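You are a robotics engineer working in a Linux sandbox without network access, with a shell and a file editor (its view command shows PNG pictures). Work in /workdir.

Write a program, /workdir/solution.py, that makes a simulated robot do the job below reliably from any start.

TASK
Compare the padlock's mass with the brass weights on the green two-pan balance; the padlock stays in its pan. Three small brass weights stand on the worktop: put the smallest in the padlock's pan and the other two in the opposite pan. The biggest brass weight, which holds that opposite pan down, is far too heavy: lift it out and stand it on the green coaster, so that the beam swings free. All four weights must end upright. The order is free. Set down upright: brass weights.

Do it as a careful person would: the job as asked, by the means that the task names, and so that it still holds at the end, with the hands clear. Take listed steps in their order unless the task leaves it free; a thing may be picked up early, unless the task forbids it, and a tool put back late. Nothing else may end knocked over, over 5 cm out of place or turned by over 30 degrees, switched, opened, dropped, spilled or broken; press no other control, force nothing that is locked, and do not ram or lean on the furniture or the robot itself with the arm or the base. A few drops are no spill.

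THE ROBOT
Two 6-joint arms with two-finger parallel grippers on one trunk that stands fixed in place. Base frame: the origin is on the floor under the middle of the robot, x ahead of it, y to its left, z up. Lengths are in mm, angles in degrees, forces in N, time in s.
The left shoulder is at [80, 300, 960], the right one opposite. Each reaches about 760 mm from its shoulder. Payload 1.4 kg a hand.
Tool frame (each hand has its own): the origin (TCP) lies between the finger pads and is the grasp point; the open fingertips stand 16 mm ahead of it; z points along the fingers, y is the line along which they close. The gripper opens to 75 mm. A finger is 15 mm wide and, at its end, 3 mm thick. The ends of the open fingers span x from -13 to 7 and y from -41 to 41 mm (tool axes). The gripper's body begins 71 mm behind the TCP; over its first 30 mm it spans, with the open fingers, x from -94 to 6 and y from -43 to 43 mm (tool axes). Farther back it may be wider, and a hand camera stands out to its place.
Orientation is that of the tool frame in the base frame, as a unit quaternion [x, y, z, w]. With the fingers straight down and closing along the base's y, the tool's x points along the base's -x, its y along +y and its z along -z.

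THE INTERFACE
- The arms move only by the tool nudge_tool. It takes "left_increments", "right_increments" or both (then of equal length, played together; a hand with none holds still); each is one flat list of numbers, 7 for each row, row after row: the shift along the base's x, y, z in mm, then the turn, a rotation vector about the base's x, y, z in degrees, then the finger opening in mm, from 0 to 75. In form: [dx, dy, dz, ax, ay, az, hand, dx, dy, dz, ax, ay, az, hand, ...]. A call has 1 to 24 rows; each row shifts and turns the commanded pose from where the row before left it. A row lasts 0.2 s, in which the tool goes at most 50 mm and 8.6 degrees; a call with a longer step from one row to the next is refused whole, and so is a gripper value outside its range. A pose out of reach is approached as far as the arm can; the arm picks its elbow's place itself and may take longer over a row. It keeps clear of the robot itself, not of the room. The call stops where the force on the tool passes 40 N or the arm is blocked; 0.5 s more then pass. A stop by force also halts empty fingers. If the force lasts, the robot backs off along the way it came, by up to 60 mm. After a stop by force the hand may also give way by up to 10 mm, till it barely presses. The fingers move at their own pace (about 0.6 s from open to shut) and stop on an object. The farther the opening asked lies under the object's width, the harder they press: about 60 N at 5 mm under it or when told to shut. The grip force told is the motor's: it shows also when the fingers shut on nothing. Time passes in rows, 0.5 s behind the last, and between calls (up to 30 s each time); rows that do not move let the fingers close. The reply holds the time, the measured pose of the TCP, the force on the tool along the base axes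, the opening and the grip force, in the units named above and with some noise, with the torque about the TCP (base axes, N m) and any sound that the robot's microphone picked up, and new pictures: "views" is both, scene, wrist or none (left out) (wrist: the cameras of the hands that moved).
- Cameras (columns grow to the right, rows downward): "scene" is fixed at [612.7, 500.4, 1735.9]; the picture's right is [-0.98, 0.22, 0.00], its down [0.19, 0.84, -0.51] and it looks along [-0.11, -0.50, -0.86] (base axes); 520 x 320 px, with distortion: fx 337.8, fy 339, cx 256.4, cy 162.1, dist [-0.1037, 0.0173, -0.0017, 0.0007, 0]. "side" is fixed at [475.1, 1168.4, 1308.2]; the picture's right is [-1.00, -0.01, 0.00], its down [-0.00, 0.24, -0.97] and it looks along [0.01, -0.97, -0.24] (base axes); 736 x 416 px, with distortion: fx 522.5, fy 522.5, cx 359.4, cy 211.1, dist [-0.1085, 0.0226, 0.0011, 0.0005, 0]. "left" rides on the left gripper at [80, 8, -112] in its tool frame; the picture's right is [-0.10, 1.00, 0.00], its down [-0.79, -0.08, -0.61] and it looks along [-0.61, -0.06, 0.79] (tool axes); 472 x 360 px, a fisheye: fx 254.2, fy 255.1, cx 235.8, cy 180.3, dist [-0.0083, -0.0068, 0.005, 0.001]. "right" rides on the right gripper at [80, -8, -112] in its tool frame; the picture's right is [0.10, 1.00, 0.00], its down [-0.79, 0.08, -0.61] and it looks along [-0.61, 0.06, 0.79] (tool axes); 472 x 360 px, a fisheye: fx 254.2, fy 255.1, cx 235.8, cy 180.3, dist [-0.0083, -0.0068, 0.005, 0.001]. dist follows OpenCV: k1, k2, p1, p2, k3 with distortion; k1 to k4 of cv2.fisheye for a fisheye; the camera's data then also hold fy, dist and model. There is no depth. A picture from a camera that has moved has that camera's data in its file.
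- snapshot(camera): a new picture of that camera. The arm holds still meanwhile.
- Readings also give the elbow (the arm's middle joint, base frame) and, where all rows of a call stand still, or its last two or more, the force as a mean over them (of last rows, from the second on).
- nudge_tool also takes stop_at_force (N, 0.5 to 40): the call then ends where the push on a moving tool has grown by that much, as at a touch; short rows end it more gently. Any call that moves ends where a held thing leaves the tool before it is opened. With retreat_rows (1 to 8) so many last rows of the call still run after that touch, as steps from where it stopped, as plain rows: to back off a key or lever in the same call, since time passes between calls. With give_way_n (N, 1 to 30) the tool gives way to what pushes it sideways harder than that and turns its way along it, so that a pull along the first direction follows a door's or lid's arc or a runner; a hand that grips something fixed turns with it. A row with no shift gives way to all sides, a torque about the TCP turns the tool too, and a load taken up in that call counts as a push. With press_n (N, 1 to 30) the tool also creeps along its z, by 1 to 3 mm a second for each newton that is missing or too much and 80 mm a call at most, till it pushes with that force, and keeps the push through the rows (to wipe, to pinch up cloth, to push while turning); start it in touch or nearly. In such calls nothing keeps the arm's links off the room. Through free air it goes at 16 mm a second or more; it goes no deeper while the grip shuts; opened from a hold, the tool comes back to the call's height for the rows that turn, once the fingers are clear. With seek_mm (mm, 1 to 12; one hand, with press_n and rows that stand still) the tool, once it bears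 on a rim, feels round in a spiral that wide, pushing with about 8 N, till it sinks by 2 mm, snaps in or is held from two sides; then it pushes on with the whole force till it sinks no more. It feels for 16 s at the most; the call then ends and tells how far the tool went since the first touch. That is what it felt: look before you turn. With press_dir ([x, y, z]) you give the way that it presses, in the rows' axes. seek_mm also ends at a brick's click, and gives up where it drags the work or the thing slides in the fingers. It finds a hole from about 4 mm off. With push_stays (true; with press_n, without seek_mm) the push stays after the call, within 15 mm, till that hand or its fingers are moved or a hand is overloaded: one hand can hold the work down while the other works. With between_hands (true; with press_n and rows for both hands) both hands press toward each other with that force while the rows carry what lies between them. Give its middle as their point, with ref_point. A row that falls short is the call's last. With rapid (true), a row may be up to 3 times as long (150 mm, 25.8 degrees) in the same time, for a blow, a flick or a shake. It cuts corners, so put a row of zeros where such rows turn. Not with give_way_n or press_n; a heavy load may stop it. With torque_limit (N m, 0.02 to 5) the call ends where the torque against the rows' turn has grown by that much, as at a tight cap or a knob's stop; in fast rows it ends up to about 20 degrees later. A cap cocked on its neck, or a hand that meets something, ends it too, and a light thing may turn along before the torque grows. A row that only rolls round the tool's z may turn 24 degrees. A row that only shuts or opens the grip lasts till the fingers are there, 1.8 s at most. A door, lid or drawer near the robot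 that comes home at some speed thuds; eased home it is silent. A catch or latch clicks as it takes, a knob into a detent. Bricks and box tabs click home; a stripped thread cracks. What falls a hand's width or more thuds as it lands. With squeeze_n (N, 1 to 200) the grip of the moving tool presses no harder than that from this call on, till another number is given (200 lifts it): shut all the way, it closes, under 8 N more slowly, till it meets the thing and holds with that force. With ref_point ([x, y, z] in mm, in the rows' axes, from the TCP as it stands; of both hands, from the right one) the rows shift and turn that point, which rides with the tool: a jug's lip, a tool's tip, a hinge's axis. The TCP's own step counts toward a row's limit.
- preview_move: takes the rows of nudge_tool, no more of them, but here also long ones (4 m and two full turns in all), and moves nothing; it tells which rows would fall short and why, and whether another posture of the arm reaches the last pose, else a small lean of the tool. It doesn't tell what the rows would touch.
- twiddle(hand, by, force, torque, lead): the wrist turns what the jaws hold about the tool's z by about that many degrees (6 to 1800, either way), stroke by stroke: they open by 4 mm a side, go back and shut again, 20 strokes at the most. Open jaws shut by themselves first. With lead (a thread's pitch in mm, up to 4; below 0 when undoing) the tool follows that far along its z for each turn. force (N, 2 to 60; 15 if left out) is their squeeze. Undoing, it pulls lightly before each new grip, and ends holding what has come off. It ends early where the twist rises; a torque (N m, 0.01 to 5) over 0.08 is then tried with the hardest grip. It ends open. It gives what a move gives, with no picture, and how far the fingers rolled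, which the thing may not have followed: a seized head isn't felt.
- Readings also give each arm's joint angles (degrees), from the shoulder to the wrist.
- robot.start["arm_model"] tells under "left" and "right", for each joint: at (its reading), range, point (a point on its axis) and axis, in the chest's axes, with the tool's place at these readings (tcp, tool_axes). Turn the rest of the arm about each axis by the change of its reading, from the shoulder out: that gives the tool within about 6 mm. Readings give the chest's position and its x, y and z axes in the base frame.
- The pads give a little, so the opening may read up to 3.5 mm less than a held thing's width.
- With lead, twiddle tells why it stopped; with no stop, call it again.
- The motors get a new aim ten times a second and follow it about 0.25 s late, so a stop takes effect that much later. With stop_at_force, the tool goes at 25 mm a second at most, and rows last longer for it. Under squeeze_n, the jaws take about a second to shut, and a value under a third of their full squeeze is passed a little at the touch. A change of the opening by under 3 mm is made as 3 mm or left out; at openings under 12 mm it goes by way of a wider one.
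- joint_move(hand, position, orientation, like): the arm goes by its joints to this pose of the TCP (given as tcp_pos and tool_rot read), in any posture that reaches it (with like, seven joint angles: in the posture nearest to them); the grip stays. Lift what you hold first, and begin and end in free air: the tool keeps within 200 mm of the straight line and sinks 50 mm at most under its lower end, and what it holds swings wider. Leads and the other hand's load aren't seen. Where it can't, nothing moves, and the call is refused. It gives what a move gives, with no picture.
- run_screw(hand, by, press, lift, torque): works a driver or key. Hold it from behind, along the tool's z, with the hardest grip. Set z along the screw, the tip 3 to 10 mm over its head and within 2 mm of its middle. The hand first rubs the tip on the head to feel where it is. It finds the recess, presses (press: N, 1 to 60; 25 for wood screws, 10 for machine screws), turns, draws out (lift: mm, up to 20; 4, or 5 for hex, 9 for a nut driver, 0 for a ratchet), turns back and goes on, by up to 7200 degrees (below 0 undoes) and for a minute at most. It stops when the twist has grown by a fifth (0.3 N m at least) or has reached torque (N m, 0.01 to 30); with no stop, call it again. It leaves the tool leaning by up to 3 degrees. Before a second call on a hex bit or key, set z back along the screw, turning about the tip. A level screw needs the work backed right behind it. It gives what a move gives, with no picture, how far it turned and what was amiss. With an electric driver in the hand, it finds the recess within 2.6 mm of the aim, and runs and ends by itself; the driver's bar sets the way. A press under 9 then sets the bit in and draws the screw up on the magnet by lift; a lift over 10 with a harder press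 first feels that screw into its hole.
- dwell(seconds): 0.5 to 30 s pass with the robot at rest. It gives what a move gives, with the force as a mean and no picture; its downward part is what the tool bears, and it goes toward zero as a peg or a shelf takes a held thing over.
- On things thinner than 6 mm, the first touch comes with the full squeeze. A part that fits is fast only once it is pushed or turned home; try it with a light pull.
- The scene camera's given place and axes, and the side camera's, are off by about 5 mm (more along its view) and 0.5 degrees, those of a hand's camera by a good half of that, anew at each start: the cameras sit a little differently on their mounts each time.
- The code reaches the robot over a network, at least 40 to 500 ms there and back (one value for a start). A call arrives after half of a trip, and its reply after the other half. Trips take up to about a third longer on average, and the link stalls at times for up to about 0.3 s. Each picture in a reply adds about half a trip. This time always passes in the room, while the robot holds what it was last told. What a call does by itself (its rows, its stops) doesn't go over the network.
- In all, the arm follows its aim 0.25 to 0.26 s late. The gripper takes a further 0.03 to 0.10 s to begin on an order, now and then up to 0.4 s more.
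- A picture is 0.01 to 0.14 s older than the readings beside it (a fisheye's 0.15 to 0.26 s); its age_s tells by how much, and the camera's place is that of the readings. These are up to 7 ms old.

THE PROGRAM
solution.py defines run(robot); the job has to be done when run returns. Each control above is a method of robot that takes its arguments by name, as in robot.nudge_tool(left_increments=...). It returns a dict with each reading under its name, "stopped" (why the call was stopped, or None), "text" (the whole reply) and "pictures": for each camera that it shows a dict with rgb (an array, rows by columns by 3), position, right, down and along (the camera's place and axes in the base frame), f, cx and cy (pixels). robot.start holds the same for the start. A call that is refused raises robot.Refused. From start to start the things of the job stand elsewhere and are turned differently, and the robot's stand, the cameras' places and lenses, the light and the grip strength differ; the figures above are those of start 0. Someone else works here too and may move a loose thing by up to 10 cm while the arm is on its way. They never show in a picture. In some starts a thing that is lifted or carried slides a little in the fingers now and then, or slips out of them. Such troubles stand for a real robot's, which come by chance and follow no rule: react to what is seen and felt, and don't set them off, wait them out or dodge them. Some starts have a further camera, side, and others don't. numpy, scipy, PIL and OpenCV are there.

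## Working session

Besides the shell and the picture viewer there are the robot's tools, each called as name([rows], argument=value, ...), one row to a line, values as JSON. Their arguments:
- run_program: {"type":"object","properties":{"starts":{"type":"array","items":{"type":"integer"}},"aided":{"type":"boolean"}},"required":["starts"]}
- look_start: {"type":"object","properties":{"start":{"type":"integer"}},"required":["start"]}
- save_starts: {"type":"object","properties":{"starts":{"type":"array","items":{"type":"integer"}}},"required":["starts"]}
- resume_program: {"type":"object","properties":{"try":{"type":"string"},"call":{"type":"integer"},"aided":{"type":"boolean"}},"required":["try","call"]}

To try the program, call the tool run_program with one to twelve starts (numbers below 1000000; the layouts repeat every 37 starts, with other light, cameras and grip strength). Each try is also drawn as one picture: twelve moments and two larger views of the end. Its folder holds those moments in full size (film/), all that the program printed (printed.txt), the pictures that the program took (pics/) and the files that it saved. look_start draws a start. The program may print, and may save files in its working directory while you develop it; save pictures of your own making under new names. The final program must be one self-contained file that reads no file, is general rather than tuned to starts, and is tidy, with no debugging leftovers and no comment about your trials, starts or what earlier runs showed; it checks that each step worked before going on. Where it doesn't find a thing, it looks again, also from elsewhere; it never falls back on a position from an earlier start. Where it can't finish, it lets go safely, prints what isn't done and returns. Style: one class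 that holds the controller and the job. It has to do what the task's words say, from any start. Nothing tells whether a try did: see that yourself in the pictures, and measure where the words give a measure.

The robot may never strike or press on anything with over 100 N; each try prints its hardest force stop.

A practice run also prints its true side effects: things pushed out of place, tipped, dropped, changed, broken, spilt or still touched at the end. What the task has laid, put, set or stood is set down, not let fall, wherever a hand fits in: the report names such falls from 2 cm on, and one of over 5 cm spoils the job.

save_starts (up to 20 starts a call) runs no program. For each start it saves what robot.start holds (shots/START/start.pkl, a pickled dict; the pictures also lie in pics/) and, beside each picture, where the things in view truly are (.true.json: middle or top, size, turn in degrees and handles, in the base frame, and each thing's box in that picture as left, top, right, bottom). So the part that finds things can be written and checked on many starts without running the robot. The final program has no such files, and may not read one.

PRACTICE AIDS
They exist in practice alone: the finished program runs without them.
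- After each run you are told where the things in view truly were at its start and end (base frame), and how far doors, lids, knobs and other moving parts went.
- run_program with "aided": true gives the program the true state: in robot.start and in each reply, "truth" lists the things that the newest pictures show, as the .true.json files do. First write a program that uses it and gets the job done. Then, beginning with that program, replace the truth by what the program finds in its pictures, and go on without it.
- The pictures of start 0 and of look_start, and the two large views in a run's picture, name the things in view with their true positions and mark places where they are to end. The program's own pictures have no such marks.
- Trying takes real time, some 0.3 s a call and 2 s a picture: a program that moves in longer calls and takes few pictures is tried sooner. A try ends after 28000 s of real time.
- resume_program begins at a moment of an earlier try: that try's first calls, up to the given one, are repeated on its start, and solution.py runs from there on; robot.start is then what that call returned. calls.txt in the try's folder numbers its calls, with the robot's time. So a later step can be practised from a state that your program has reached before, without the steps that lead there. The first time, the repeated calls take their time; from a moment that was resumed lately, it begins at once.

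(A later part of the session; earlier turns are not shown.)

run_program(starts=[413,414,415,416,417,418,419,420,421,422,423,424], aided=true)

```text
start 413: the program ran to its end; ended at 259 s after 131 calls; force stops 0; side effects: none; picture: runs/042_start413/film.png
truly, at the start (base frame, mm): 20 g brass weight middle [585.0, 102.0, 909.0], turned 104.0 degrees; left balance pan top [680.0, 99.0, 1012.0], turned -90.0 degrees; 100 g brass weight middle [522.0, -106.0, 915.0], turned 21.0 degrees; right balance pan top [680.0, -99.0, 980.0], turned -90.0 degrees; 50 g brass weight middle [514.0, -15.0, 912.0], turned 162.0 degrees; 500 g brass weight middle [700.0, -99.0, 1006.0], turned 0.0 degrees; green coaster middle [545.0, 239.0, 902.0], turned -172.0 degrees; dishwasher start button middle [508.0, -212.0, 783.0], slid to -0.0 (shut 0.0, open 2.0); dishwasher power button middle [508.0, 126.0, 783.0], slid to -0.0 (shut 0.0, open 2.0); dishwasher program dial middle [499.0, 67.0, 789.0], turned to 0.0 degrees (shut 0.0, open 240.0); black patterned coffee saucer middle [713.0, 310.0, 908.0], turned 0.0 degrees; black patterned coffee cup middle [720.0, 313.0, 931.0], turned 19.0 degrees; right balance pan middle [680.0, -99.0, 982.0], turned to -9.0 degrees (shut -12.0, open 12.0); left balance pan middle [680.0, 99.0, 1013.0], turned to -9.0 degrees (shut -12.0, open 12.0); padlock middle [695.0, 96.0, 1019.0], turned 0.0 degrees; two-pan balance middle [680.0, 0.0, 967.0], turned -90.0 degrees
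truly, at the end (base frame, mm): 20 g brass weight middle [656.0, 105.0, 1005.0], turned 94.0 degrees; left balance pan top [680.0, 100.0, 996.0], turned -90.0 degrees; 100 g brass weight middle [691.0, -121.0, 1011.0], turned 3.0 degrees; right balance pan top [680.0, -100.0, 996.0], turned -90.0 degrees; 50 g brass weight middle [654.0, -108.0, 1008.0], turned 149.0 degrees; 500 g brass weight middle [544.0, 237.0, 931.0], turned 16.0 degrees; green coaster middle [545.0, 239.0, 902.0], turned -172.0 degrees; dishwasher start button middle [508.0, -212.0, 783.0], slid to -0.0 (shut 0.0, open 2.0); black patterned coffee cup middle [720.0, 313.0, 931.0], turned 19.0 degrees; dishwasher power button middle [508.0, 126.0, 783.0], slid to -0.0 (shut 0.0, open 2.0); black patterned coffee saucer middle [713.0, 310.0, 908.0], turned 0.0 degrees; dishwasher program dial middle [499.0, 67.0, 789.0], turned to 0.0 degrees (shut 0.0, open 240.0); left balance pan middle [680.0, 100.0, 997.0], turned to 0.0 degrees (shut -12.0, open 12.0); right balance pan middle [680.0, -100.0, 997.0], turned to 0.0 degrees (shut -12.0, open 12.0); padlock middle [695.0, 98.0, 1003.0], turned 0.0 degrees; water glass middle [730.0, 590.0, 963.0], turned 25.0 degrees
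truly, parts that move: dishwasher start button slides from 0 (shut) to 2 (open) mm: -0 at the start, -0 to -0 on the way, -0 at the end; dishwasher power button slides from 0 (shut) to 2 (open) mm: -0 at the start, -0 to -0 on the way, -0 at the end; dishwasher program dial turns from 0 (shut) to 240 (open) degrees: 0 at the start, 0 to 0 on the way, 0 at the end; right balance pan turns from -12 (shut) to 12 (open) degrees: -9 at the start, -9 to -9 on the way, -9 at the end; left balance pan turns from -12 (shut) to 12 (open) degrees: -9 at the start, -9 to -9 on the way, -9 at the end; balance beam turns from -9 (shut) to 9 (open) degrees: 9 at the start, -9 to 9 on the way, -0 at the end; coffee machine button slides from 0 (shut) to 3 (open) mm: -0 at the start, -0 to -0 on the way, -0 at the end; right balance pan turns from -12 (shut) to 12 (open) degrees: 9 at the start, 9 to 9 on the way, 9 at the end

start 414: the program ran to its end; ended at 283 s after 156 calls; force stops 0; side effects: none; picture: runs/042_start414/film.png
truly, at the start (base frame, mm): 20 g brass weight middle [540.0, 105.0, 909.0], turned 23.0 degrees; left balance pan top [680.0, 99.0, 1012.0], turned -90.0 degrees; 100 g brass weight middle [549.0, -124.0, 915.0], turned 96.0 degrees; right balance pan top [680.0, -99.0, 980.0], turned -90.0 degrees; 50 g brass weight middle [576.0, -13.0, 912.0], turned -101.0 degrees; 500 g brass weight middle [700.0, -99.0, 1006.0], turned 0.0 degrees; green coaster middle [542.0, 243.0, 902.0], turned 16.0 degrees; dishwasher start button middle [508.0, -212.0, 783.0], slid to -0.0 (shut 0.0, open 2.0); dishwasher power button middle [508.0, 126.0, 783.0], slid to -0.0 (shut 0.0, open 2.0); dishwasher program dial middle [499.0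, 67.0, 789.0], turned to 0.0 degrees (shut 0.0, open 240.0); black patterned coffee saucer middle [713.0, 310.0, 908.0], turned 0.0 degrees; black patterned coffee cup middle [720.0, 313.0, 931.0], turned 19.0 degrees; right balance pan middle [680.0, -99.0, 982.0], turned to -9.0 degrees (shut -12.0, open 12.0); left balance pan middle [680.0, 99.0, 1013.0], turned to -9.0 degrees (shut -12.0, open 12.0); padlock middle [695.0, 96.0, 1019.0], turned 0.0 degrees; two-pan balance middle [680.0, 0.0, 967.0], turned -90.0 degrees
truly, at the end (base frame, mm): 20 g brass weight middle [653.0, 107.0, 1005.0], turned 85.0 degrees; left balance pan top [680.0, 100.0, 996.0], turned -90.0 degrees; 100 g brass weight middle [692.0, -121.0, 1011.0], turned 92.0 degrees; right balance pan top [680.0, -100.0, 996.0], turned -90.0 degrees; 50 g brass weight middle [656.0, -107.0, 1008.0], turned -100.0 degrees; 500 g brass weight middle [543.0, 252.0, 931.0], turned 31.0 degrees; green coaster middle [542.0, 243.0, 902.0], turned 16.0 degrees; dishwasher start button middle [508.0, -212.0, 783.0], slid to -0.0 (shut 0.0, open 2.0); black patterned coffee cup middle [720.0, 313.0, 931.0], turned 19.0 degrees; black patterned coffee saucer middle [713.0, 310.0, 908.0], turned 0.0 degrees; dishwasher power button middle [508.0, 126.0, 783.0], slid to -0.0 (shut 0.0, open 2.0); left balance pan middle [680.0, 100.0, 997.0], turned to 0.1 degrees (shut -12.0, open 12.0); right balance pan middle [680.0, -100.0, 997.0], turned to 0.1 degrees (shut -12.0, open 12.0); dishwasher program dial middle [499.0, 67.0, 789.0], turned to 0.0 degrees (shut 0.0, open 240.0); padlock middle [695.0, 98.0, 1003.0], turned 0.0 degrees; water glass middle [730.0, 590.0, 963.0], turned 25.0 degrees
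truly, parts that move: dishwasher start button slides from 0 (shut) to 2 (open) mm: -0 at the start, -0 to -0 on the way, -0 at the end; dishwasher power button slides from 0 (shut) to 2 (open) mm: -0 at the start, -0 to -0 on the way, -0 at the end; dishwasher program dial turns from 0 (shut) to 240 (open) degrees: 0 at the start, 0 to 0 on the way, 0 at the end; right balance pan turns from -12 (shut) to 12 (open) degrees: -9 at the start, -9 to -9 on the way, -9 at the end; left balance pan turns from -12 (shut) to 12 (open) degrees: -9 at the start, -9 to -9 on the way, -9 at the end; balance beam turns from -9 (shut) to 9 (open) degrees: 9 at the start, -9 to 9 on the way, -0.1 at the end; coffee machine button slides from 0 (shut) to 3 (open) mm: -0 at the start, -0 to -0 on the way, -0 at the end; right balance pan turns from -12 (shut) to 12 (open) degrees: 9 at the start, 9 to 9 on the way, 9 at the end
Trouble: the 20 g weight is not where it was.

start 415: the program ran to its end; ended at 287 s after 150 calls; force stops 0; side effects: none; picture: runs/042_start415/film.png
truly, at the start (base frame, mm): 20 g brass weight middle [547.0, 64.0, 909.0], turned 46.0 degrees; left balance pan top [680.0, 49.0, 1012.0], turned -90.0 degrees; 100 g brass weight middle [510.0, -177.0, 915.0], turned -108.0 degrees; right balance pan top [680.0, -149.0, 980.0], turned -90.0 degrees; 50 g brass weight middle [580.0, -132.0, 912.0], turned 41.0 degrees; 500 g brass weight middle [700.0, -149.0, 1006.0], turned 0.0 degrees; green coaster middle [548.0, 212.0, 902.0], turned -107.0 degrees; dishwasher start button middle [508.0, -262.0, 783.0], slid to -0.0 (shut 0.0, open 2.0); dishwasher power button middle [508.0, 76.0, 783.0], slid to -0.0 (shut 0.0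, open 2.0); black patterned coffee saucer middle [713.0, 260.0, 908.0], turned 0.0 degrees; dishwasher program dial middle [499.0, 17.0, 789.0], turned to -0.0 degrees (shut 0.0, open 240.0); black patterned coffee cup middle [720.0, 263.0, 931.0], turned 19.0 degrees; right balance pan middle [680.0, -149.0, 982.0], turned to -9.0 degrees (shut -12.0, open 12.0); two-pan balance middle [680.0, -50.0, 967.0], turned -90.0 degrees; balance beam middle [680.0, -50.0, 965.0], turned to 9.0 degrees (shut -9.0, open 9.0); corner drawer middle [717.0, 492.0, 765.0], slid to 0.0 (shut 0.0, open 379.0)
truly, at the end (base frame, mm): 20 g brass weight middle [654.0, 59.0, 1005.0], turned 58.0 degrees; left balance pan top [680.0, 50.0, 996.0], turned -90.0 degrees; 100 g brass weight middle [682.0, -126.0, 1011.0], turned -107.0 degrees; right balance pan top [680.0, -150.0, 996.0], turned -90.0 degrees; 50 g brass weight middle [655.0, -157.0, 1008.0], turned 36.0 degrees; 500 g brass weight middle [549.0, 223.0, 931.0], turned 33.0 degrees; green coaster middle [548.0, 212.0, 902.0], turned -107.0 degrees; dishwasher start button middle [508.0, -262.0, 783.0], slid to -0.0 (shut 0.0, open 2.0); black patterned coffee cup middle [720.0, 263.0, 931.0], turned 19.0 degrees; right balance pan middle [680.0, -150.0, 997.0], turned to -0.1 degrees (shut -12.0, open 12.0); black patterned coffee saucer middle [713.0, 260.0, 908.0], turned 0.0 degrees; dishwasher power button middle [508.0, 76.0, 783.0], slid to -0.0 (shut 0.0, open 2.0); water glass middle [730.0, 540.0, 963.0], turned 25.0 degrees; left balance pan middle [680.0, 50.0, 997.0], turned to -0.1 degrees (shut -12.0, open 12.0); dishwasher program dial middle [499.0, 17.0, 789.0], turned to -0.0 degrees (shut 0.0, open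 240.0); balance beam middle [680.0, -50.0, 965.0], turned to 0.1 degrees (shut -9.0, open 9.0)
truly, parts that move: dishwasher start button slides from 0 (shut) to 2 (open) mm: -0 at the start, -0 to -0 on the way, -0 at the end; dishwasher power button slides from 0 (shut) to 2 (open) mm: -0 at the start, -0 to -0 on the way, -0 at the end; dishwasher program dial turns from 0 (shut) to 240 (open) degrees: -0 at the start, -0 to -0 on the way, -0 at the end; right balance pan turns from -12 (shut) to 12 (open) degrees: -9 at the start, -9 to -9 on the way, -9 at the end; balance beam turns from -9 (shut) to 9 (open) degrees: 9 at the start, -9 to 9 on the way, 0.1 at the end; corner drawer slides from 0 (shut) to 379 (open) mm: 0 at the start, 0 to 0 on the way, 0 at the end; left balance pan turns from -12 (shut) to 12 (open) degrees: -9 at the start, -9 to -9 on the way, -9 at the end; coffee machine button slides from 0 (shut) to 3 (open) mm: -0 at the start, -0 to -0 on the way, -0 at the end
Trouble: the 20 g weight is not where it was.

start 416: the program ran to its end; ended at 293 s after 155 calls; force stops 0; side effects: none; picture: runs/042_start416/film.png
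truly, at the start (base frame, mm): 20 g brass weight middle [586.0, -8.0, 909.0], turned 97.0 degrees; left balance pan top [680.0, 99.0, 1012.0], turned -90.0 degrees; 100 g brass weight middle [610.0, -184.0, 915.0], turned 109.0 degrees; right balance pan top [680.0, -99.0, 980.0], turned -90.0 degrees; 50 g brass weight middle [529.0, -95.0, 912.0], turned 42.0 degrees; 500 g brass weight middle [700.0, -99.0, 1006.0], turned 0.0 degrees; green coaster middle [529.0, 197.0, 902.0], turned 1.0 degrees; dishwasher start button middle [508.0, -212.0, 783.0], slid to -0.0 (shut 0.0, open 2.0); dishwasher power button middle [508.0, 126.0, 783.0], slid to -0.0 (shut 0.0, open 2.0); dishwasher program dial middle [499.0, 67.0, 789.0], turned to 0.0 degrees (shut 0.0, open 240.0); black patterned coffee saucer middle [713.0, 310.0, 908.0], turned 0.0 degrees; black patterned coffee cup middle [720.0, 313.0, 931.0], turned 19.0 degrees; right balance pan middle [680.0, -99.0, 982.0], turned to -9.0 degrees (shut -12.0, open 12.0); left balance pan middle [680.0, 99.0, 1013.0], turned to -9.0 degrees (shut -12.0, open 12.0); padlock middle [695.0, 96.0, 1019.0], turned 0.0 degrees; two-pan balance middle [680.0, 0.0, 967.0], turned -90.0 degrees
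truly, at the end (base frame, mm): 20 g brass weight middle [655.0, 107.0, 1005.0], turned 111.0 degrees; left balance pan top [680.0, 100.0, 996.0], turned -90.0 degrees; 100 g brass weight middle [693.0, -120.0, 1011.0], turned 117.0 degrees; right balance pan top [680.0, -100.0, 996.0], turned -90.0 degrees; 50 g brass weight middle [657.0, -107.0, 1008.0], turned 36.0 degrees; 500 g brass weight middle [526.0, 192.0, 931.0], turned 40.0 degrees; green coaster middle [529.0, 197.0, 902.0], turned 1.0 degrees; dishwasher start button middle [508.0, -212.0, 783.0], slid to -0.0 (shut 0.0, open 2.0); black patterned coffee cup middle [720.0, 313.0, 931.0], turned 19.0 degrees; black patterned coffee saucer middle [713.0, 310.0, 908.0], turned 0.0 degrees; dishwasher power button middle [508.0, 126.0, 783.0], slid to -0.0 (shut 0.0, open 2.0); left balance pan middle [680.0, 100.0, 997.0], turned to 0.1 degrees (shut -12.0, open 12.0); dishwasher program dial middle [499.0, 67.0, 789.0], turned to 0.0 degrees (shut 0.0, open 240.0); right balance pan middle [680.0, -100.0, 997.0], turned to 0.1 degrees (shut -12.0, open 12.0); padlock middle [695.0, 98.0, 1003.0], turned 0.0 degrees; water glass middle [730.0, 590.0, 963.0], turned 25.0 degrees
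truly, parts that move: dishwasher start button slides from 0 (shut) to 2 (open) mm: -0 at the start, -0 to -0 on the way, -0 at the end; dishwasher power button slides from 0 (shut) to 2 (open) mm: -0 at the start, -0 to -0 on the way, -0 at the end; dishwasher program dial turns from 0 (shut) to 240 (open) degrees: 0 at the start, 0 to 0 on the way, 0 at the end; right balance pan turns from -12 (shut) to 12 (open) degrees: -9 at the start, -9 to -9 on the way, -9 at the end; left balance pan turns from -12 (shut) to 12 (open) degrees: -9 at the start, -9 to -9 on the way, -9 at the end; balance beam turns from -9 (shut) to 9 (open) degrees: 9 at the start, -9 to 9 on the way, -0.1 at the end; coffee machine button slides from 0 (shut) to 3 (open) mm: -0 at the start, -0 to -0 on the way, -0 at the end; right balance pan turns from -12 (shut) to 12 (open) degrees: 9 at the start, 8.9 to 9 on the way, 9 at the end

start 417: the program ran to its end; ended at 327 s after 185 calls; force stops 0; side effects: none; picture: runs/042_start417/film.png
truly, at the start (base frame, mm): 20 g brass weight middle [597.0, 140.0, 909.0], turned -77.0 degrees; left balance pan top [680.0, 49.0, 1012.0], turned -90.0 degrees; 100 g brass weight middle [586.0, -84.0, 915.0], turned 160.0 degrees; right balance pan top [680.0, -149.0, 980.0], turned -90.0 degrees; 50 g brass weight middle [599.0, -152.0, 912.0], turned -98.0 degrees; 500 g brass weight middle [700.0, -149.0, 1006.0], turned 0.0 degrees; green coaster middle [562.0, 216.0, 902.0], turned -97.0 degrees; dishwasher start button middle [508.0, -262.0, 783.0], slid to -0.0 (shut 0.0, open 2.0); dishwasher power button middle [508.0, 76.0, 783.0], slid to -0.0 (shut 0.0, open 2.0); dishwasher program dial middle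 [499.0, 17.0, 789.0], turned to -0.0 degrees (shut 0.0, open 240.0); black patterned coffee saucer middle [713.0, 260.0, 908.0], turned 0.0 degrees; black patterned coffee cup middle [720.0, 263.0, 931.0], turned 19.0 degrees; right balance pan middle [680.0, -149.0, 982.0], turned to -9.0 degrees (shut -12.0, open 12.0); two-pan balance middle [680.0, -50.0, 967.0], turned -90.0 degrees; balance beam middle [680.0, -50.0, 965.0], turned to 9.0 degrees (shut -9.0, open 9.0); corner drawer middle [717.0, 492.0, 765.0], slid to 0.0 (shut 0.0, open 379.0)
truly, at the end (base frame, mm): 20 g brass weight middle [655.0, 56.0, 1005.0], turned -83.0 degrees; left balance pan top [680.0, 50.0, 996.0], turned -90.0 degrees; 100 g brass weight middle [686.0, -176.0, 1011.0], turned 162.0 degrees; right balance pan top [680.0, -150.0, 996.0], turned -90.0 degrees; 50 g brass weight middle [656.0, -142.0, 1008.0], turned -100.0 degrees; 500 g brass weight middle [563.0, 217.0, 931.0], turned 55.0 degrees; green coaster middle [562.0, 216.0, 902.0], turned -97.0 degrees; dishwasher start button middle [508.0, -262.0, 783.0], slid to -0.0 (shut 0.0, open 2.0); black patterned coffee cup middle [720.0, 263.0, 931.0], turned 19.0 degrees; right balance pan middle [680.0, -150.0, 997.0], turned to -0.1 degrees (shut -12.0, open 12.0); black patterned coffee saucer middle [713.0, 260.0, 908.0], turned 0.0 degrees; dishwasher power button middle [508.0, 76.0, 783.0], slid to -0.0 (shut 0.0, open 2.0); water glass middle [730.0, 540.0, 963.0], turned 25.0 degrees; left balance pan middle [680.0, 50.0, 997.0], turned to -0.1 degrees (shut -12.0, open 12.0); balance beam middle [680.0, -50.0, 965.0], turned to 0.1 degrees (shut -9.0, open 9.0); dishwasher program dial middle [499.0, 17.0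, 789.0], turned to -0.0 degrees (shut 0.0, open 240.0)
truly, parts that move: dishwasher start button slides from 0 (shut) to 2 (open) mm: -0 at the start, -0 to -0 on the way, -0 at the end; dishwasher power button slides from 0 (shut) to 2 (open) mm: -0 at the start, -0 to -0 on the way, -0 at the end; dishwasher program dial turns from 0 (shut) to 240 (open) degrees: -0 at the start, -0 to -0 on the way, -0 at the end; right balance pan turns from -12 (shut) to 12 (open) degrees: -9 at the start, -9 to -9 on the way, -9 at the end; balance beam turns from -9 (shut) to 9 (open) degrees: 9 at the start, -9 to 9 on the way, 0.1 at the end; corner drawer slides from 0 (shut) to 379 (open) mm: 0 at the start, 0 to 0 on the way, 0 at the end; left balance pan turns from -12 (shut) to 12 (open) degrees: -9 at the start, -9 to -9 on the way, -9 at the end; coffee machine button slides from 0 (shut) to 3 (open) mm: -0 at the start, -0 to -0 on the way, -0 at the end

start 418: the program ran to its end; ended at 340 s after 176 calls; force stops 0; side effects: none; picture: runs/042_start418/film.png
truly, at the start (base frame, mm): 20 g brass weight middle [593.0, -90.0, 909.0], turned 12.0 degrees; left balance pan top [680.0, 49.0, 1012.0], turned -90.0 degrees; 100 g brass weight middle [662.0, -275.0, 915.0], turned 167.0 degrees; right balance pan top [680.0, -149.0, 980.0], turned -90.0 degrees; 50 g brass weight middle [524.0, -194.0, 912.0], turned 172.0 degrees; 500 g brass weight middle [700.0, -149.0, 1006.0], turned 0.0 degrees; green coaster middle [583.0, 216.0, 902.0], turned 0.0 degrees; dishwasher start button middle [508.0, -262.0, 783.0], slid to -0.0 (shut 0.0, open 2.0); dishwasher power button middle [508.0, 76.0, 783.0], slid to -0.0 (shut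 0.0, open 2.0); black patterned coffee saucer middle [713.0, 260.0, 908.0], turned 0.0 degrees; dishwasher program dial middle [499.0, 17.0, 789.0], turned to 0.0 degrees (shut 0.0, open 240.0); black patterned coffee cup middle [720.0, 263.0, 931.0], turned 19.0 degrees; right balance pan middle [680.0, -149.0, 982.0], turned to -9.0 degrees (shut -12.0, open 12.0); two-pan balance middle [680.0, -50.0, 967.0], turned -90.0 degrees; balance beam middle [680.0, -50.0, 965.0], turned to 9.0 degrees (shut -9.0, open 9.0); corner drawer middle [717.0, 492.0, 765.0], slid to 0.0 (shut 0.0, open 379.0)
truly, at the end (base frame, mm): 20 g brass weight middle [654.0, 56.0, 1005.0], turned 26.0 degrees; left balance pan top [680.0, 50.0, 996.0], turned -90.0 degrees; 100 g brass weight middle [671.0, -130.0, 1011.0], turned 180.0 degrees; right balance pan top [680.0, -150.0, 996.0], turned -90.0 degrees; 50 g brass weight middle [677.0, -176.0, 1008.0], turned 171.0 degrees; 500 g brass weight middle [585.0, 217.0, 931.0], turned 47.0 degrees; green coaster middle [583.0, 216.0, 902.0], turned 0.0 degrees; dishwasher start button middle [508.0, -262.0, 783.0], slid to -0.0 (shut 0.0, open 2.0); black patterned coffee cup middle [720.0, 263.0, 931.0], turned 19.0 degrees; right balance pan middle [680.0, -150.0, 997.0], turned to -0.0 degrees (shut -12.0, open 12.0); black patterned coffee saucer middle [713.0, 260.0, 908.0], turned 0.0 degrees; dishwasher power button middle [508.0, 76.0, 783.0], slid to -0.0 (shut 0.0, open 2.0); water glass middle [730.0, 540.0, 963.0], turned 25.0 degrees; left balance pan middle [680.0, 50.0, 997.0], turned to -0.0 degrees (shut -12.0, open 12.0); balance beam middle [680.0, -50.0, 965.0], turned to 0.0 degrees (shut -9.0, open 9.0);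 dishwasher program dial middle [499.0, 17.0, 789.0], turned to 0.0 degrees (shut 0.0, open 240.0)
truly, parts that move: dishwasher start button slides from 0 (shut) to 2 (open) mm: -0 at the start, -0 to -0 on the way, -0 at the end; dishwasher power button slides from 0 (shut) to 2 (open) mm: -0 at the start, -0 to -0 on the way, -0 at the end; dishwasher program dial turns from 0 (shut) to 240 (open) degrees: 0 at the start, 0 to 0 on the way, 0 at the end; right balance pan turns from -12 (shut) to 12 (open) degrees: -9 at the start, -9 to -9 on the way, -9 at the end; balance beam turns from -9 (shut) to 9 (open) degrees: 9 at the start, -9 to 9 on the way, 0 at the end; corner drawer slides from 0 (shut) to 379 (open) mm: 0 at the start, 0 to 0 on the way, 0 at the end; left balance pan turns from -12 (shut) to 12 (open) degrees: -9 at the start, -9 to -9 on the way, -9 at the end; coffee machine button slides from 0 (shut) to 3 (open) mm: -0 at the start, -0 to -0 on the way, -0 at the end
Trouble: the 500 g weight is not where it was.

start 419: the program ran to its end; ended at 321 s after 173 calls; force stops 0; side effects: none; picture: runs/042_start419/film.png
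truly, at the start (base frame, mm): 20 g brass weight middle [549.0, -38.0, 909.0], turned 150.0 degrees; left balance pan top [680.0, 99.0, 1012.0], turned -90.0 degrees; 100 g brass weight middle [584.0, -209.0, 915.0], turned -100.0 degrees; right balance pan top [680.0, -99.0, 980.0], turned -90.0 degrees; 50 g brass weight middle [575.0, -81.0, 912.0], turned 179.0 degrees; 500 g brass weight middle [700.0, -99.0, 1006.0], turned 0.0 degrees; green coaster middle [572.0, 279.0, 902.0], turned -38.0 degrees; dishwasher start button middle [508.0, -212.0, 783.0], slid to -0.0 (shut 0.0, open 2.0); dishwasher power button middle [508.0, 126.0, 783.0], slid to -0.0 (shut 0.0, open 2.0); dishwasher program dial middle [499.0, 67.0, 789.0], turned to 0.0 degrees (shut 0.0, open 240.0); black patterned coffee saucer middle [713.0, 310.0, 908.0], turned 0.0 degrees; black patterned coffee cup middle [720.0, 313.0, 931.0], turned 19.0 degrees; right balance pan middle [680.0, -99.0, 982.0], turned to -9.0 degrees (shut -12.0, open 12.0); left balance pan middle [680.0, 99.0, 1013.0], turned to -9.0 degrees (shut -12.0, open 12.0); padlock middle [695.0, 96.0, 1019.0], turned 0.0 degrees; two-pan balance middle [680.0, 0.0, 967.0], turned -90.0 degrees
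truly, at the end (base frame, mm): 20 g brass weight middle [658.0, 106.0, 1005.0], turned 180.0 degrees; left balance pan top [680.0, 100.0, 996.0], turned -90.0 degrees; 100 g brass weight middle [693.0, -120.0, 1011.0], turned -93.0 degrees; right balance pan top [680.0, -100.0, 996.0], turned -90.0 degrees; 50 g brass weight middle [654.0, -108.0, 1008.0], turned 174.0 degrees; 500 g brass weight middle [573.0, 279.0, 931.0], turned 56.0 degrees; green coaster middle [572.0, 279.0, 902.0], turned -38.0 degrees; dishwasher start button middle [508.0, -212.0, 783.0], slid to -0.0 (shut 0.0, open 2.0); black patterned coffee cup middle [720.0, 313.0, 931.0], turned 19.0 degrees; black patterned coffee saucer middle [713.0, 310.0, 908.0], turned 0.0 degrees; dishwasher power button middle [508.0, 126.0, 783.0], slid to -0.0 (shut 0.0, open 2.0); left balance pan middle [680.0, 100.0, 997.0], turned to 0.1 degrees (shut -12.0, open 12.0); dishwasher program dial middle [499.0, 67.0, 789.0], turned to 0.0 degrees (shut 0.0, open 240.0); right balance pan middle [680.0, -100.0, 997.0], turned to 0.1 degrees (shut -12.0, open 12.0); padlock middle [695.0, 98.0, 1003.0], turned 0.0 degrees; water glass middle [730.0, 590.0, 963.0], turned 25.0 degrees
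truly, parts that move: dishwasher start button slides from 0 (shut) to 2 (open) mm: -0 at the start, -0 to -0 on the way, -0 at the end; dishwasher power button slides from 0 (shut) to 2 (open) mm: -0 at the start, -0 to -0 on the way, -0 at the end; dishwasher program dial turns from 0 (shut) to 240 (open) degrees: 0 at the start, 0 to 0 on the way, 0 at the end; right balance pan turns from -12 (shut) to 12 (open) degrees: -9 at the start, -9 to -9 on the way, -9 at the end; left balance pan turns from -12 (shut) to 12 (open) degrees: -9 at the start, -9 to -9 on the way, -9 at the end; balance beam turns from -9 (shut) to 9 (open) degrees: 9 at the start, -9 to 9 on the way, -0.1 at the end; coffee machine button slides from 0 (shut) to 3 (open) mm: -0 at the start, -0 to -0 on the way, -0 at the end; right balance pan turns from -12 (shut) to 12 (open) degrees: 9 at the start, 8.9 to 9 on the way, 9 at the end

start 420: the program ran to its end; ended at 409 s after 182 calls; force stops 0; side effects: none; picture: runs/042_start420/film.png
truly, at the start (base frame, mm): 20 g brass weight middle [510.0, -26.0, 909.0], turned -43.0 degrees; left balance pan top [680.0, 99.0, 1012.0], turned -90.0 degrees; 100 g brass weight middle [583.0, -266.0, 915.0], turned 146.0 degrees; right balance pan top [680.0, -99.0, 980.0], turned -90.0 degrees; 50 g brass weight middle [552.0, -128.0, 912.0], turned -12.0 degrees; 500 g brass weight middle [700.0, -99.0, 1006.0], turned 0.0 degrees; green coaster middle [565.0, 284.0, 902.0], turned 33.0 degrees; dishwasher start button middle [508.0, -212.0, 783.0], slid to -0.0 (shut 0.0, open 2.0); dishwasher power button middle [508.0, 126.0, 783.0], slid to -0.0 (shut 0.0, open 2.0); dishwasher program dial middle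 [499.0, 67.0, 789.0], turned to 0.0 degrees (shut 0.0, open 240.0); black patterned coffee saucer middle [713.0, 310.0, 908.0], turned 0.0 degrees; black patterned coffee cup middle [720.0, 313.0, 931.0], turned 19.0 degrees; right balance pan middle [680.0, -99.0, 982.0], turned to -9.0 degrees (shut -12.0, open 12.0); left balance pan middle [680.0, 99.0, 1013.0], turned to -9.0 degrees (shut -12.0, open 12.0); padlock middle [695.0, 96.0, 1019.0], turned 0.0 degrees; two-pan balance middle [680.0, 0.0, 967.0], turned -90.0 degrees
truly, at the end (base frame, mm): 20 g brass weight middle [657.0, 107.0, 1005.0], turned -16.0 degrees; left balance pan top [680.0, 100.0, 996.0], turned -90.0 degrees; 100 g brass weight middle [697.0, -118.0, 1011.0], turned 158.0 degrees; right balance pan top [680.0, -100.0, 996.0], turned -90.0 degrees; 50 g brass weight middle [658.0, -106.0, 1008.0], turned -14.0 degrees; 500 g brass weight middle [568.0, 285.0, 931.0], turned 32.0 degrees; green coaster middle [565.0, 284.0, 902.0], turned 33.0 degrees; dishwasher start button middle [508.0, -212.0, 783.0], slid to -0.0 (shut 0.0, open 2.0); black patterned coffee cup middle [720.0, 313.0, 931.0], turned 19.0 degrees; black patterned coffee saucer middle [713.0, 310.0, 908.0], turned 0.0 degrees; dishwasher power button middle [508.0, 126.0, 783.0], slid to -0.0 (shut 0.0, open 2.0); left balance pan middle [680.0, 100.0, 997.0], turned to -0.0 degrees (shut -12.0, open 12.0); dishwasher program dial middle [499.0, 67.0, 789.0], turned to 0.0 degrees (shut 0.0, open 240.0); right balance pan middle [680.0, -100.0, 997.0], turned to -0.0 degrees (shut -12.0, open 12.0); padlock middle [695.0, 98.0, 1004.0], turned 0.0 degrees; water glass middle [730.0, 590.0, 963.0], turned 25.0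 degrees
truly, parts that move: dishwasher start button slides from 0 (shut) to 2 (open) mm: -0 at the start, -0 to -0 on the way, -0 at the end; dishwasher power button slides from 0 (shut) to 2 (open) mm: -0 at the start, -0 to -0 on the way, -0 at the end; dishwasher program dial turns from 0 (shut) to 240 (open) degrees: 0 at the start, 0 to 0 on the way, 0 at the end; right balance pan turns from -12 (shut) to 12 (open) degrees: -9 at the start, -9 to -9 on the way, -9 at the end; left balance pan turns from -12 (shut) to 12 (open) degrees: -9 at the start, -9 to -9 on the way, -9 at the end; balance beam turns from -9 (shut) to 9 (open) degrees: 9 at the start, -9 to 9 on the way, 0 at the end; coffee machine button slides from 0 (shut) to 3 (open) mm: -0 at the start, -0 to -0 on the way, -0 at the end; right balance pan turns from -12 (shut) to 12 (open) degrees: 9 at the start, 9 to 9 on the way, 9 at the end
Trouble: the 500 g weight is not where it was.

start 421: the program ran to its end; ended at 380 s after 177 calls; force stops 0; side effects: none; picture: runs/042_start421/film.png
truly, at the start (base frame, mm): 20 g brass weight middle [580.0, 130.0, 909.0], turned -174.0 degrees; left balance pan top [680.0, 99.0, 1012.0], turned -90.0 degrees; 100 g brass weight middle [618.0, -222.0, 915.0], turned 129.0 degrees; right balance pan top [680.0, -99.0, 980.0], turned -90.0 degrees; 50 g brass weight middle [552.0, -37.0, 912.0], turned -160.0 degrees; 500 g brass weight middle [700.0, -99.0, 1006.0], turned 0.0 degrees; green coaster middle [562.0, 240.0, 902.0], turned 14.0 degrees; dishwasher start button middle [508.0, -212.0, 783.0], slid to -0.0 (shut 0.0, open 2.0); dishwasher power button middle [508.0, 126.0, 783.0], slid to -0.0 (shut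 0.0, open 2.0); dishwasher program dial middle [499.0, 67.0, 789.0], turned to 0.0 degrees (shut 0.0, open 240.0); black patterned coffee saucer middle [713.0, 310.0, 908.0], turned 0.0 degrees; black patterned coffee cup middle [720.0, 313.0, 931.0], turned 19.0 degrees; right balance pan middle [680.0, -99.0, 982.0], turned to -9.0 degrees (shut -12.0, open 12.0); left balance pan middle [680.0, 99.0, 1013.0], turned to -9.0 degrees (shut -12.0, open 12.0); padlock middle [695.0, 96.0, 1019.0], turned 0.0 degrees; two-pan balance middle [680.0, 0.0, 967.0], turned -90.0 degrees
truly, at the end (base frame, mm): 20 g brass weight middle [658.0, 108.0, 1005.0], turned -157.0 degrees; left balance pan top [680.0, 100.0, 996.0], turned -90.0 degrees; 100 g brass weight middle [696.0, -121.0, 1011.0], turned 135.0 degrees; right balance pan top [680.0, -100.0, 996.0], turned -90.0 degrees; 50 g brass weight middle [656.0, -109.0, 1008.0], turned -171.0 degrees; 500 g brass weight middle [564.0, 241.0, 931.0], turned 53.0 degrees; green coaster middle [562.0, 240.0, 902.0], turned 14.0 degrees; dishwasher start button middle [508.0, -212.0, 783.0], slid to -0.0 (shut 0.0, open 2.0); black patterned coffee cup middle [720.0, 313.0, 931.0], turned 19.0 degrees; black patterned coffee saucer middle [713.0, 310.0, 908.0], turned 0.0 degrees; dishwasher power button middle [508.0, 126.0, 783.0], slid to -0.0 (shut 0.0, open 2.0); right balance pan middle [680.0, -100.0, 997.0], turned to 0.0 degrees (shut -12.0, open 12.0); dishwasher program dial middle [499.0, 67.0, 789.0], turned to 0.0 degrees (shut 0.0, open 240.0); left balance pan middle [680.0, 100.0, 997.0], turned to 0.0 degrees (shut -12.0, open 12.0); padlock middle [695.0, 98.0, 1003.0], turned 0.0 degrees; water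 glass middle [730.0, 590.0, 963.0], turned 25.0 degrees
truly, parts that move: dishwasher start button slides from 0 (shut) to 2 (open) mm: -0 at the start, -0 to -0 on the way, -0 at the end; dishwasher power button slides from 0 (shut) to 2 (open) mm: -0 at the start, -0 to -0 on the way, -0 at the end; dishwasher program dial turns from 0 (shut) to 240 (open) degrees: 0 at the start, 0 to 0 on the way, 0 at the end; right balance pan turns from -12 (shut) to 12 (open) degrees: -9 at the start, -9 to -9 on the way, -9 at the end; left balance pan turns from -12 (shut) to 12 (open) degrees: -9 at the start, -9 to -9 on the way, -9 at the end; balance beam turns from -9 (shut) to 9 (open) degrees: 9 at the start, -9 to 9 on the way, -0 at the end; coffee machine button slides from 0 (shut) to 3 (open) mm: -0 at the start, -0 to -0 on the way, -0 at the end; right balance pan turns from -12 (shut) to 12 (open) degrees: 9 at the start, 9 to 9 on the way, 9 at the end
Trouble: the 20 g weight is not where it was.

start 422: the program ran to its end; ended at 409 s after 213 calls; force stops 0; side effects: none; picture: runs/042_start422/film.png
truly, at the start (base frame, mm): 20 g brass weight middle [577.0, 115.0, 909.0], turned -174.0 degrees; left balance pan top [680.0, 99.0, 1012.0], turned -90.0 degrees; 100 g brass weight middle [543.0, -177.0, 915.0], turned 15.0 degrees; right balance pan top [680.0, -99.0, 980.0], turned -90.0 degrees; 50 g brass weight middle [592.0, 21.0, 912.0], turned 160.0 degrees; 500 g brass weight middle [700.0, -99.0, 1006.0], turned 0.0 degrees; green coaster middle [573.0, 283.0, 902.0], turned -45.0 degrees; dishwasher start button middle [508.0, -212.0, 783.0], slid to -0.0 (shut 0.0, open 2.0); dishwasher power button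 middle [508.0, 126.0, 783.0], slid to -0.0 (shut 0.0, open 2.0); dishwasher program dial middle [499.0, 67.0, 789.0], turned to -0.0 degrees (shut 0.0, open 240.0); black patterned coffee saucer middle [713.0, 310.0, 908.0], turned 0.0 degrees; black patterned coffee cup middle [720.0, 313.0, 931.0], turned 19.0 degrees; right balance pan middle [680.0, -99.0, 982.0], turned to -9.0 degrees (shut -12.0, open 12.0); left balance pan middle [680.0, 99.0, 1013.0], turned to -9.0 degrees (shut -12.0, open 12.0); padlock middle [695.0, 96.0, 1019.0], turned 0.0 degrees; two-pan balance middle [680.0, 0.0, 967.0], turned -90.0 degrees
truly, at the end (base frame, mm): 20 g brass weight middle [657.0, 108.0, 1005.0], turned -172.0 degrees; left balance pan top [680.0, 100.0, 996.0], turned -90.0 degrees; 100 g brass weight middle [692.0, -123.0, 1011.0], turned 16.0 degrees; right balance pan top [680.0, -100.0, 996.0], turned -90.0 degrees; 50 g brass weight middle [654.0, -107.0, 1008.0], turned 135.0 degrees; 500 g brass weight middle [575.0, 285.0, 931.0], turned 52.0 degrees; green coaster middle [573.0, 283.0, 902.0], turned -45.0 degrees; dishwasher start button middle [508.0, -212.0, 783.0], slid to -0.0 (shut 0.0, open 2.0); black patterned coffee cup middle [720.0, 313.0, 931.0], turned 19.0 degrees; black patterned coffee saucer middle [713.0, 310.0, 908.0], turned 0.0 degrees; dishwasher power button middle [508.0, 126.0, 783.0], slid to -0.0 (shut 0.0, open 2.0); left balance pan middle [680.0, 100.0, 997.0], turned to 0.0 degrees (shut -12.0, open 12.0); dishwasher program dial middle [499.0, 67.0, 789.0], turned to -0.0 degrees (shut 0.0, open 240.0); right balance pan middle [680.0, -100.0, 997.0], turned to 0.0 degrees (shut -12.0, open 12.0); padlock middle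 [695.0, 98.0, 1003.0], turned 0.0 degrees; water glass middle [730.0, 590.0, 963.0], turned 25.0 degrees
truly, parts that move: dishwasher start button slides from 0 (shut) to 2 (open) mm: -0 at the start, -0 to -0 on the way, -0 at the end; dishwasher power button slides from 0 (shut) to 2 (open) mm: -0 at the start, -0 to -0 on the way, -0 at the end; dishwasher program dial turns from 0 (shut) to 240 (open) degrees: -0 at the start, -0 to -0 on the way, -0 at the end; right balance pan turns from -12 (shut) to 12 (open) degrees: -9 at the start, -9 to -9 on the way, -9 at the end; left balance pan turns from -12 (shut) to 12 (open) degrees: -9 at the start, -9 to -9 on the way, -9 at the end; balance beam turns from -9 (shut) to 9 (open) degrees: 9 at the start, -9 to 9 on the way, -0 at the end; coffee machine button slides from 0 (shut) to 3 (open) mm: -0 at the start, -0 to -0 on the way, -0 at the end; right balance pan turns from -12 (shut) to 12 (open) degrees: 9 at the start, 9 to 9 on the way, 9 at the end
Trouble: the 500 g weight slipped out.
Trouble: a pose is out of the left arm's reach.
Trouble: the 500 g weight slipped out.
Trouble: a pose is out of the left arm's reach.

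start 423: the program ran to its end; ended at 264 s after 137 calls; force stops 0; side effects: none; picture: runs/042_start423/film.png
truly, at the start (base frame, mm): 20 g brass weight middle [505.0, -61.0, 909.0], turned 13.0 degrees; left balance pan top [680.0, 49.0, 1012.0], turned -90.0 degrees; 100 g brass weight middle [571.0, -275.0, 915.0], turned -180.0 degrees; right balance pan top [680.0, -149.0, 980.0], turned -90.0 degrees; 50 g brass weight middle [586.0, -79.0, 912.0], turned 3.0 degrees; 500 g brass weight middle [700.0, -149.0, 1006.0], turned 0.0 degrees; green coaster middle [539.0, 202.0, 902.0], turned -88.0 degrees; dishwasher start button middle [508.0, -262.0, 783.0], slid to -0.0 (shut 0.0, open 2.0); dishwasher power button middle [508.0, 76.0, 783.0], slid to -0.0 (shut 0.0, open 2.0); dishwasher program dial middle [499.0, 17.0, 789.0], turned to -0.0 degrees (shut 0.0, open 240.0); black patterned coffee saucer middle [713.0, 260.0, 908.0], turned 0.0 degrees; black patterned coffee cup middle [720.0, 263.0, 931.0], turned 19.0 degrees; right balance pan middle [680.0, -149.0, 982.0], turned to -9.0 degrees (shut -12.0, open 12.0); two-pan balance middle [680.0, -50.0, 967.0], turned -90.0 degrees; balance beam middle [680.0, -50.0, 965.0], turned to 9.0 degrees (shut -9.0, open 9.0); corner drawer middle [717.0, 492.0, 765.0], slid to 0.0 (shut 0.0, open 379.0)
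truly, at the end (base frame, mm): 20 g brass weight middle [659.0, 55.0, 1005.0], turned 39.0 degrees; left balance pan top [680.0, 50.0, 996.0], turned -90.0 degrees; 100 g brass weight middle [682.0, -127.0, 1011.0], turned -167.0 degrees; right balance pan top [680.0, -150.0, 996.0], turned -90.0 degrees; 50 g brass weight middle [656.0, -157.0, 1008.0], turned 4.0 degrees; 500 g brass weight middle [542.0, 211.0, 931.0], turned 33.0 degrees; green coaster middle [539.0, 202.0, 902.0], turned -88.0 degrees; dishwasher start button middle [508.0, -262.0, 783.0], slid to -0.0 (shut 0.0, open 2.0); black patterned coffee cup middle [720.0, 263.0, 931.0], turned 19.0 degrees; right balance pan middle [680.0, -150.0, 997.0], turned to -0.1 degrees (shut -12.0, open 12.0); black patterned coffee saucer middle [713.0, 260.0, 908.0], turned 0.0 degrees; dishwasher power button middle [508.0, 76.0, 783.0], slid to -0.0 (shut 0.0, open 2.0); water glass middle [730.0, 540.0, 963.0], turned 25.0 degrees; left balance pan middle [680.0, 50.0, 997.0], turned to -0.1 degrees (shut -12.0, open 12.0); balance beam middle [680.0, -50.0, 965.0], turned to 0.1 degrees (shut -9.0, open 9.0); dishwasher program dial middle [499.0, 17.0, 789.0], turned to -0.0 degrees (shut 0.0, open 240.0)
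truly, parts that move: dishwasher start button slides from 0 (shut) to 2 (open) mm: -0 at the start, -0 to -0 on the way, -0 at the end; dishwasher power button slides from 0 (shut) to 2 (open) mm: -0 at the start, -0 to -0 on the way, -0 at the end; dishwasher program dial turns from 0 (shut) to 240 (open) degrees: -0 at the start, -0 to -0 on the way, -0 at the end; right balance pan turns from -12 (shut) to 12 (open) degrees: -9 at the start, -9 to -9 on the way, -9 at the end; balance beam turns from -9 (shut) to 9 (open) degrees: 9 at the start, -9 to 9 on the way, 0.1 at the end; corner drawer slides from 0 (shut) to 379 (open) mm: 0 at the start, 0 to 0 on the way, 0 at the end; left balance pan turns from -12 (shut) to 12 (open) degrees: -9 at the start, -9 to -9 on the way, -9 at the end; coffee machine button slides from 0 (shut) to 3 (open) mm: -0 at the start, -0 to -0 on the way, -0 at the end

start 424: the program ran to its end; ended at 393 s after 179 calls; force stops 0; side effects: none; picture: runs/042_start424/film.png
truly, at the start (base frame, mm): 20 g brass weight middle [498.0, -64.0, 909.0], turned 144.0 degrees; left balance pan top [680.0, 49.0, 1012.0], turned -90.0 degrees; 100 g brass weight middle [568.0, -244.0, 915.0], turned 55.0 degrees; right balance pan top [680.0, -149.0, 980.0], turned -90.0 degrees; 50 g brass weight middle [574.0, -92.0, 912.0], turned 179.0 degrees; 500 g brass weight middle [700.0, -149.0, 1006.0], turned 0.0 degrees; green coaster middle [569.0, 253.0, 902.0], turned -53.0 degrees; dishwasher start button middle [508.0, -262.0, 783.0], slid to -0.0 (shut 0.0, open 2.0); dishwasher power button middle [508.0, 76.0, 783.0], slid to -0.0 (shut 0.0, open 2.0); black patterned coffee saucer middle [713.0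, 260.0, 908.0], turned 0.0 degrees; dishwasher program dial middle [499.0, 17.0, 789.0], turned to -0.0 degrees (shut 0.0, open 240.0); black patterned coffee cup middle [720.0, 263.0, 931.0], turned 19.0 degrees; right balance pan middle [680.0, -149.0, 982.0], turned to -9.0 degrees (shut -12.0, open 12.0); two-pan balance middle [680.0, -50.0, 967.0], turned -90.0 degrees; balance beam middle [680.0, -50.0, 965.0], turned to 9.0 degrees (shut -9.0, open 9.0); corner drawer middle [717.0, 492.0, 765.0], slid to 0.0 (shut 0.0, open 379.0)
truly, at the end (base frame, mm): 20 g brass weight middle [658.0, 55.0, 1005.0], turned -180.0 degrees; left balance pan top [680.0, 50.0, 996.0], turned -90.0 degrees; 100 g brass weight middle [684.0, -172.0, 1011.0], turned 46.0 degrees; right balance pan top [680.0, -150.0, 996.0], turned -90.0 degrees; 50 g brass weight middle [657.0, -140.0, 1008.0], turned 161.0 degrees; 500 g brass weight middle [571.0, 255.0, 931.0], turned 54.0 degrees; green coaster middle [569.0, 253.0, 902.0], turned -53.0 degrees; dishwasher start button middle [508.0, -262.0, 783.0], slid to -0.0 (shut 0.0, open 2.0); black patterned coffee cup middle [720.0, 263.0, 931.0], turned 19.0 degrees; right balance pan middle [680.0, -150.0, 997.0], turned to -0.1 degrees (shut -12.0, open 12.0); black patterned coffee saucer middle [713.0, 260.0, 908.0], turned 0.0 degrees; dishwasher power button middle [508.0, 76.0, 783.0], slid to -0.0 (shut 0.0, open 2.0); water glass middle [730.0, 540.0, 963.0], turned 25.0 degrees; left balance pan middle [680.0, 50.0, 997.0], turned to -0.1 degrees (shut -12.0, open 12.0); balance beam middle [680.0, -50.0, 965.0], turned to 0.1 degrees (shut -9.0, open 9.0); dishwasher program dial middle [499.0, 17.0, 789.0], turned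 to -0.0 degrees (shut 0.0, open 240.0)
truly, parts that move: dishwasher start button slides from 0 (shut) to 2 (open) mm: -0 at the start, -0 to -0 on the way, -0 at the end; dishwasher power button slides from 0 (shut) to 2 (open) mm: -0 at the start, -0 to -0 on the way, -0 at the end; dishwasher program dial turns from 0 (shut) to 240 (open) degrees: -0 at the start, -0 to -0 on the way, -0 at the end; right balance pan turns from -12 (shut) to 12 (open) degrees: -9 at the start, -9 to -9 on the way, -9 at the end; balance beam turns from -9 (shut) to 9 (open) degrees: 9 at the start, -9 to 9 on the way, 0.1 at the end; corner drawer slides from 0 (shut) to 379 (open) mm: 0 at the start, 0 to 0 on the way, 0 at the end; left balance pan turns from -12 (shut) to 12 (open) degrees: -9 at the start, -9 to -9 on the way, -9 at the end; coffee machine button slides from 0 (shut) to 3 (open) mm: -0 at the start, -0 to -0 on the way, -0 at the end
```

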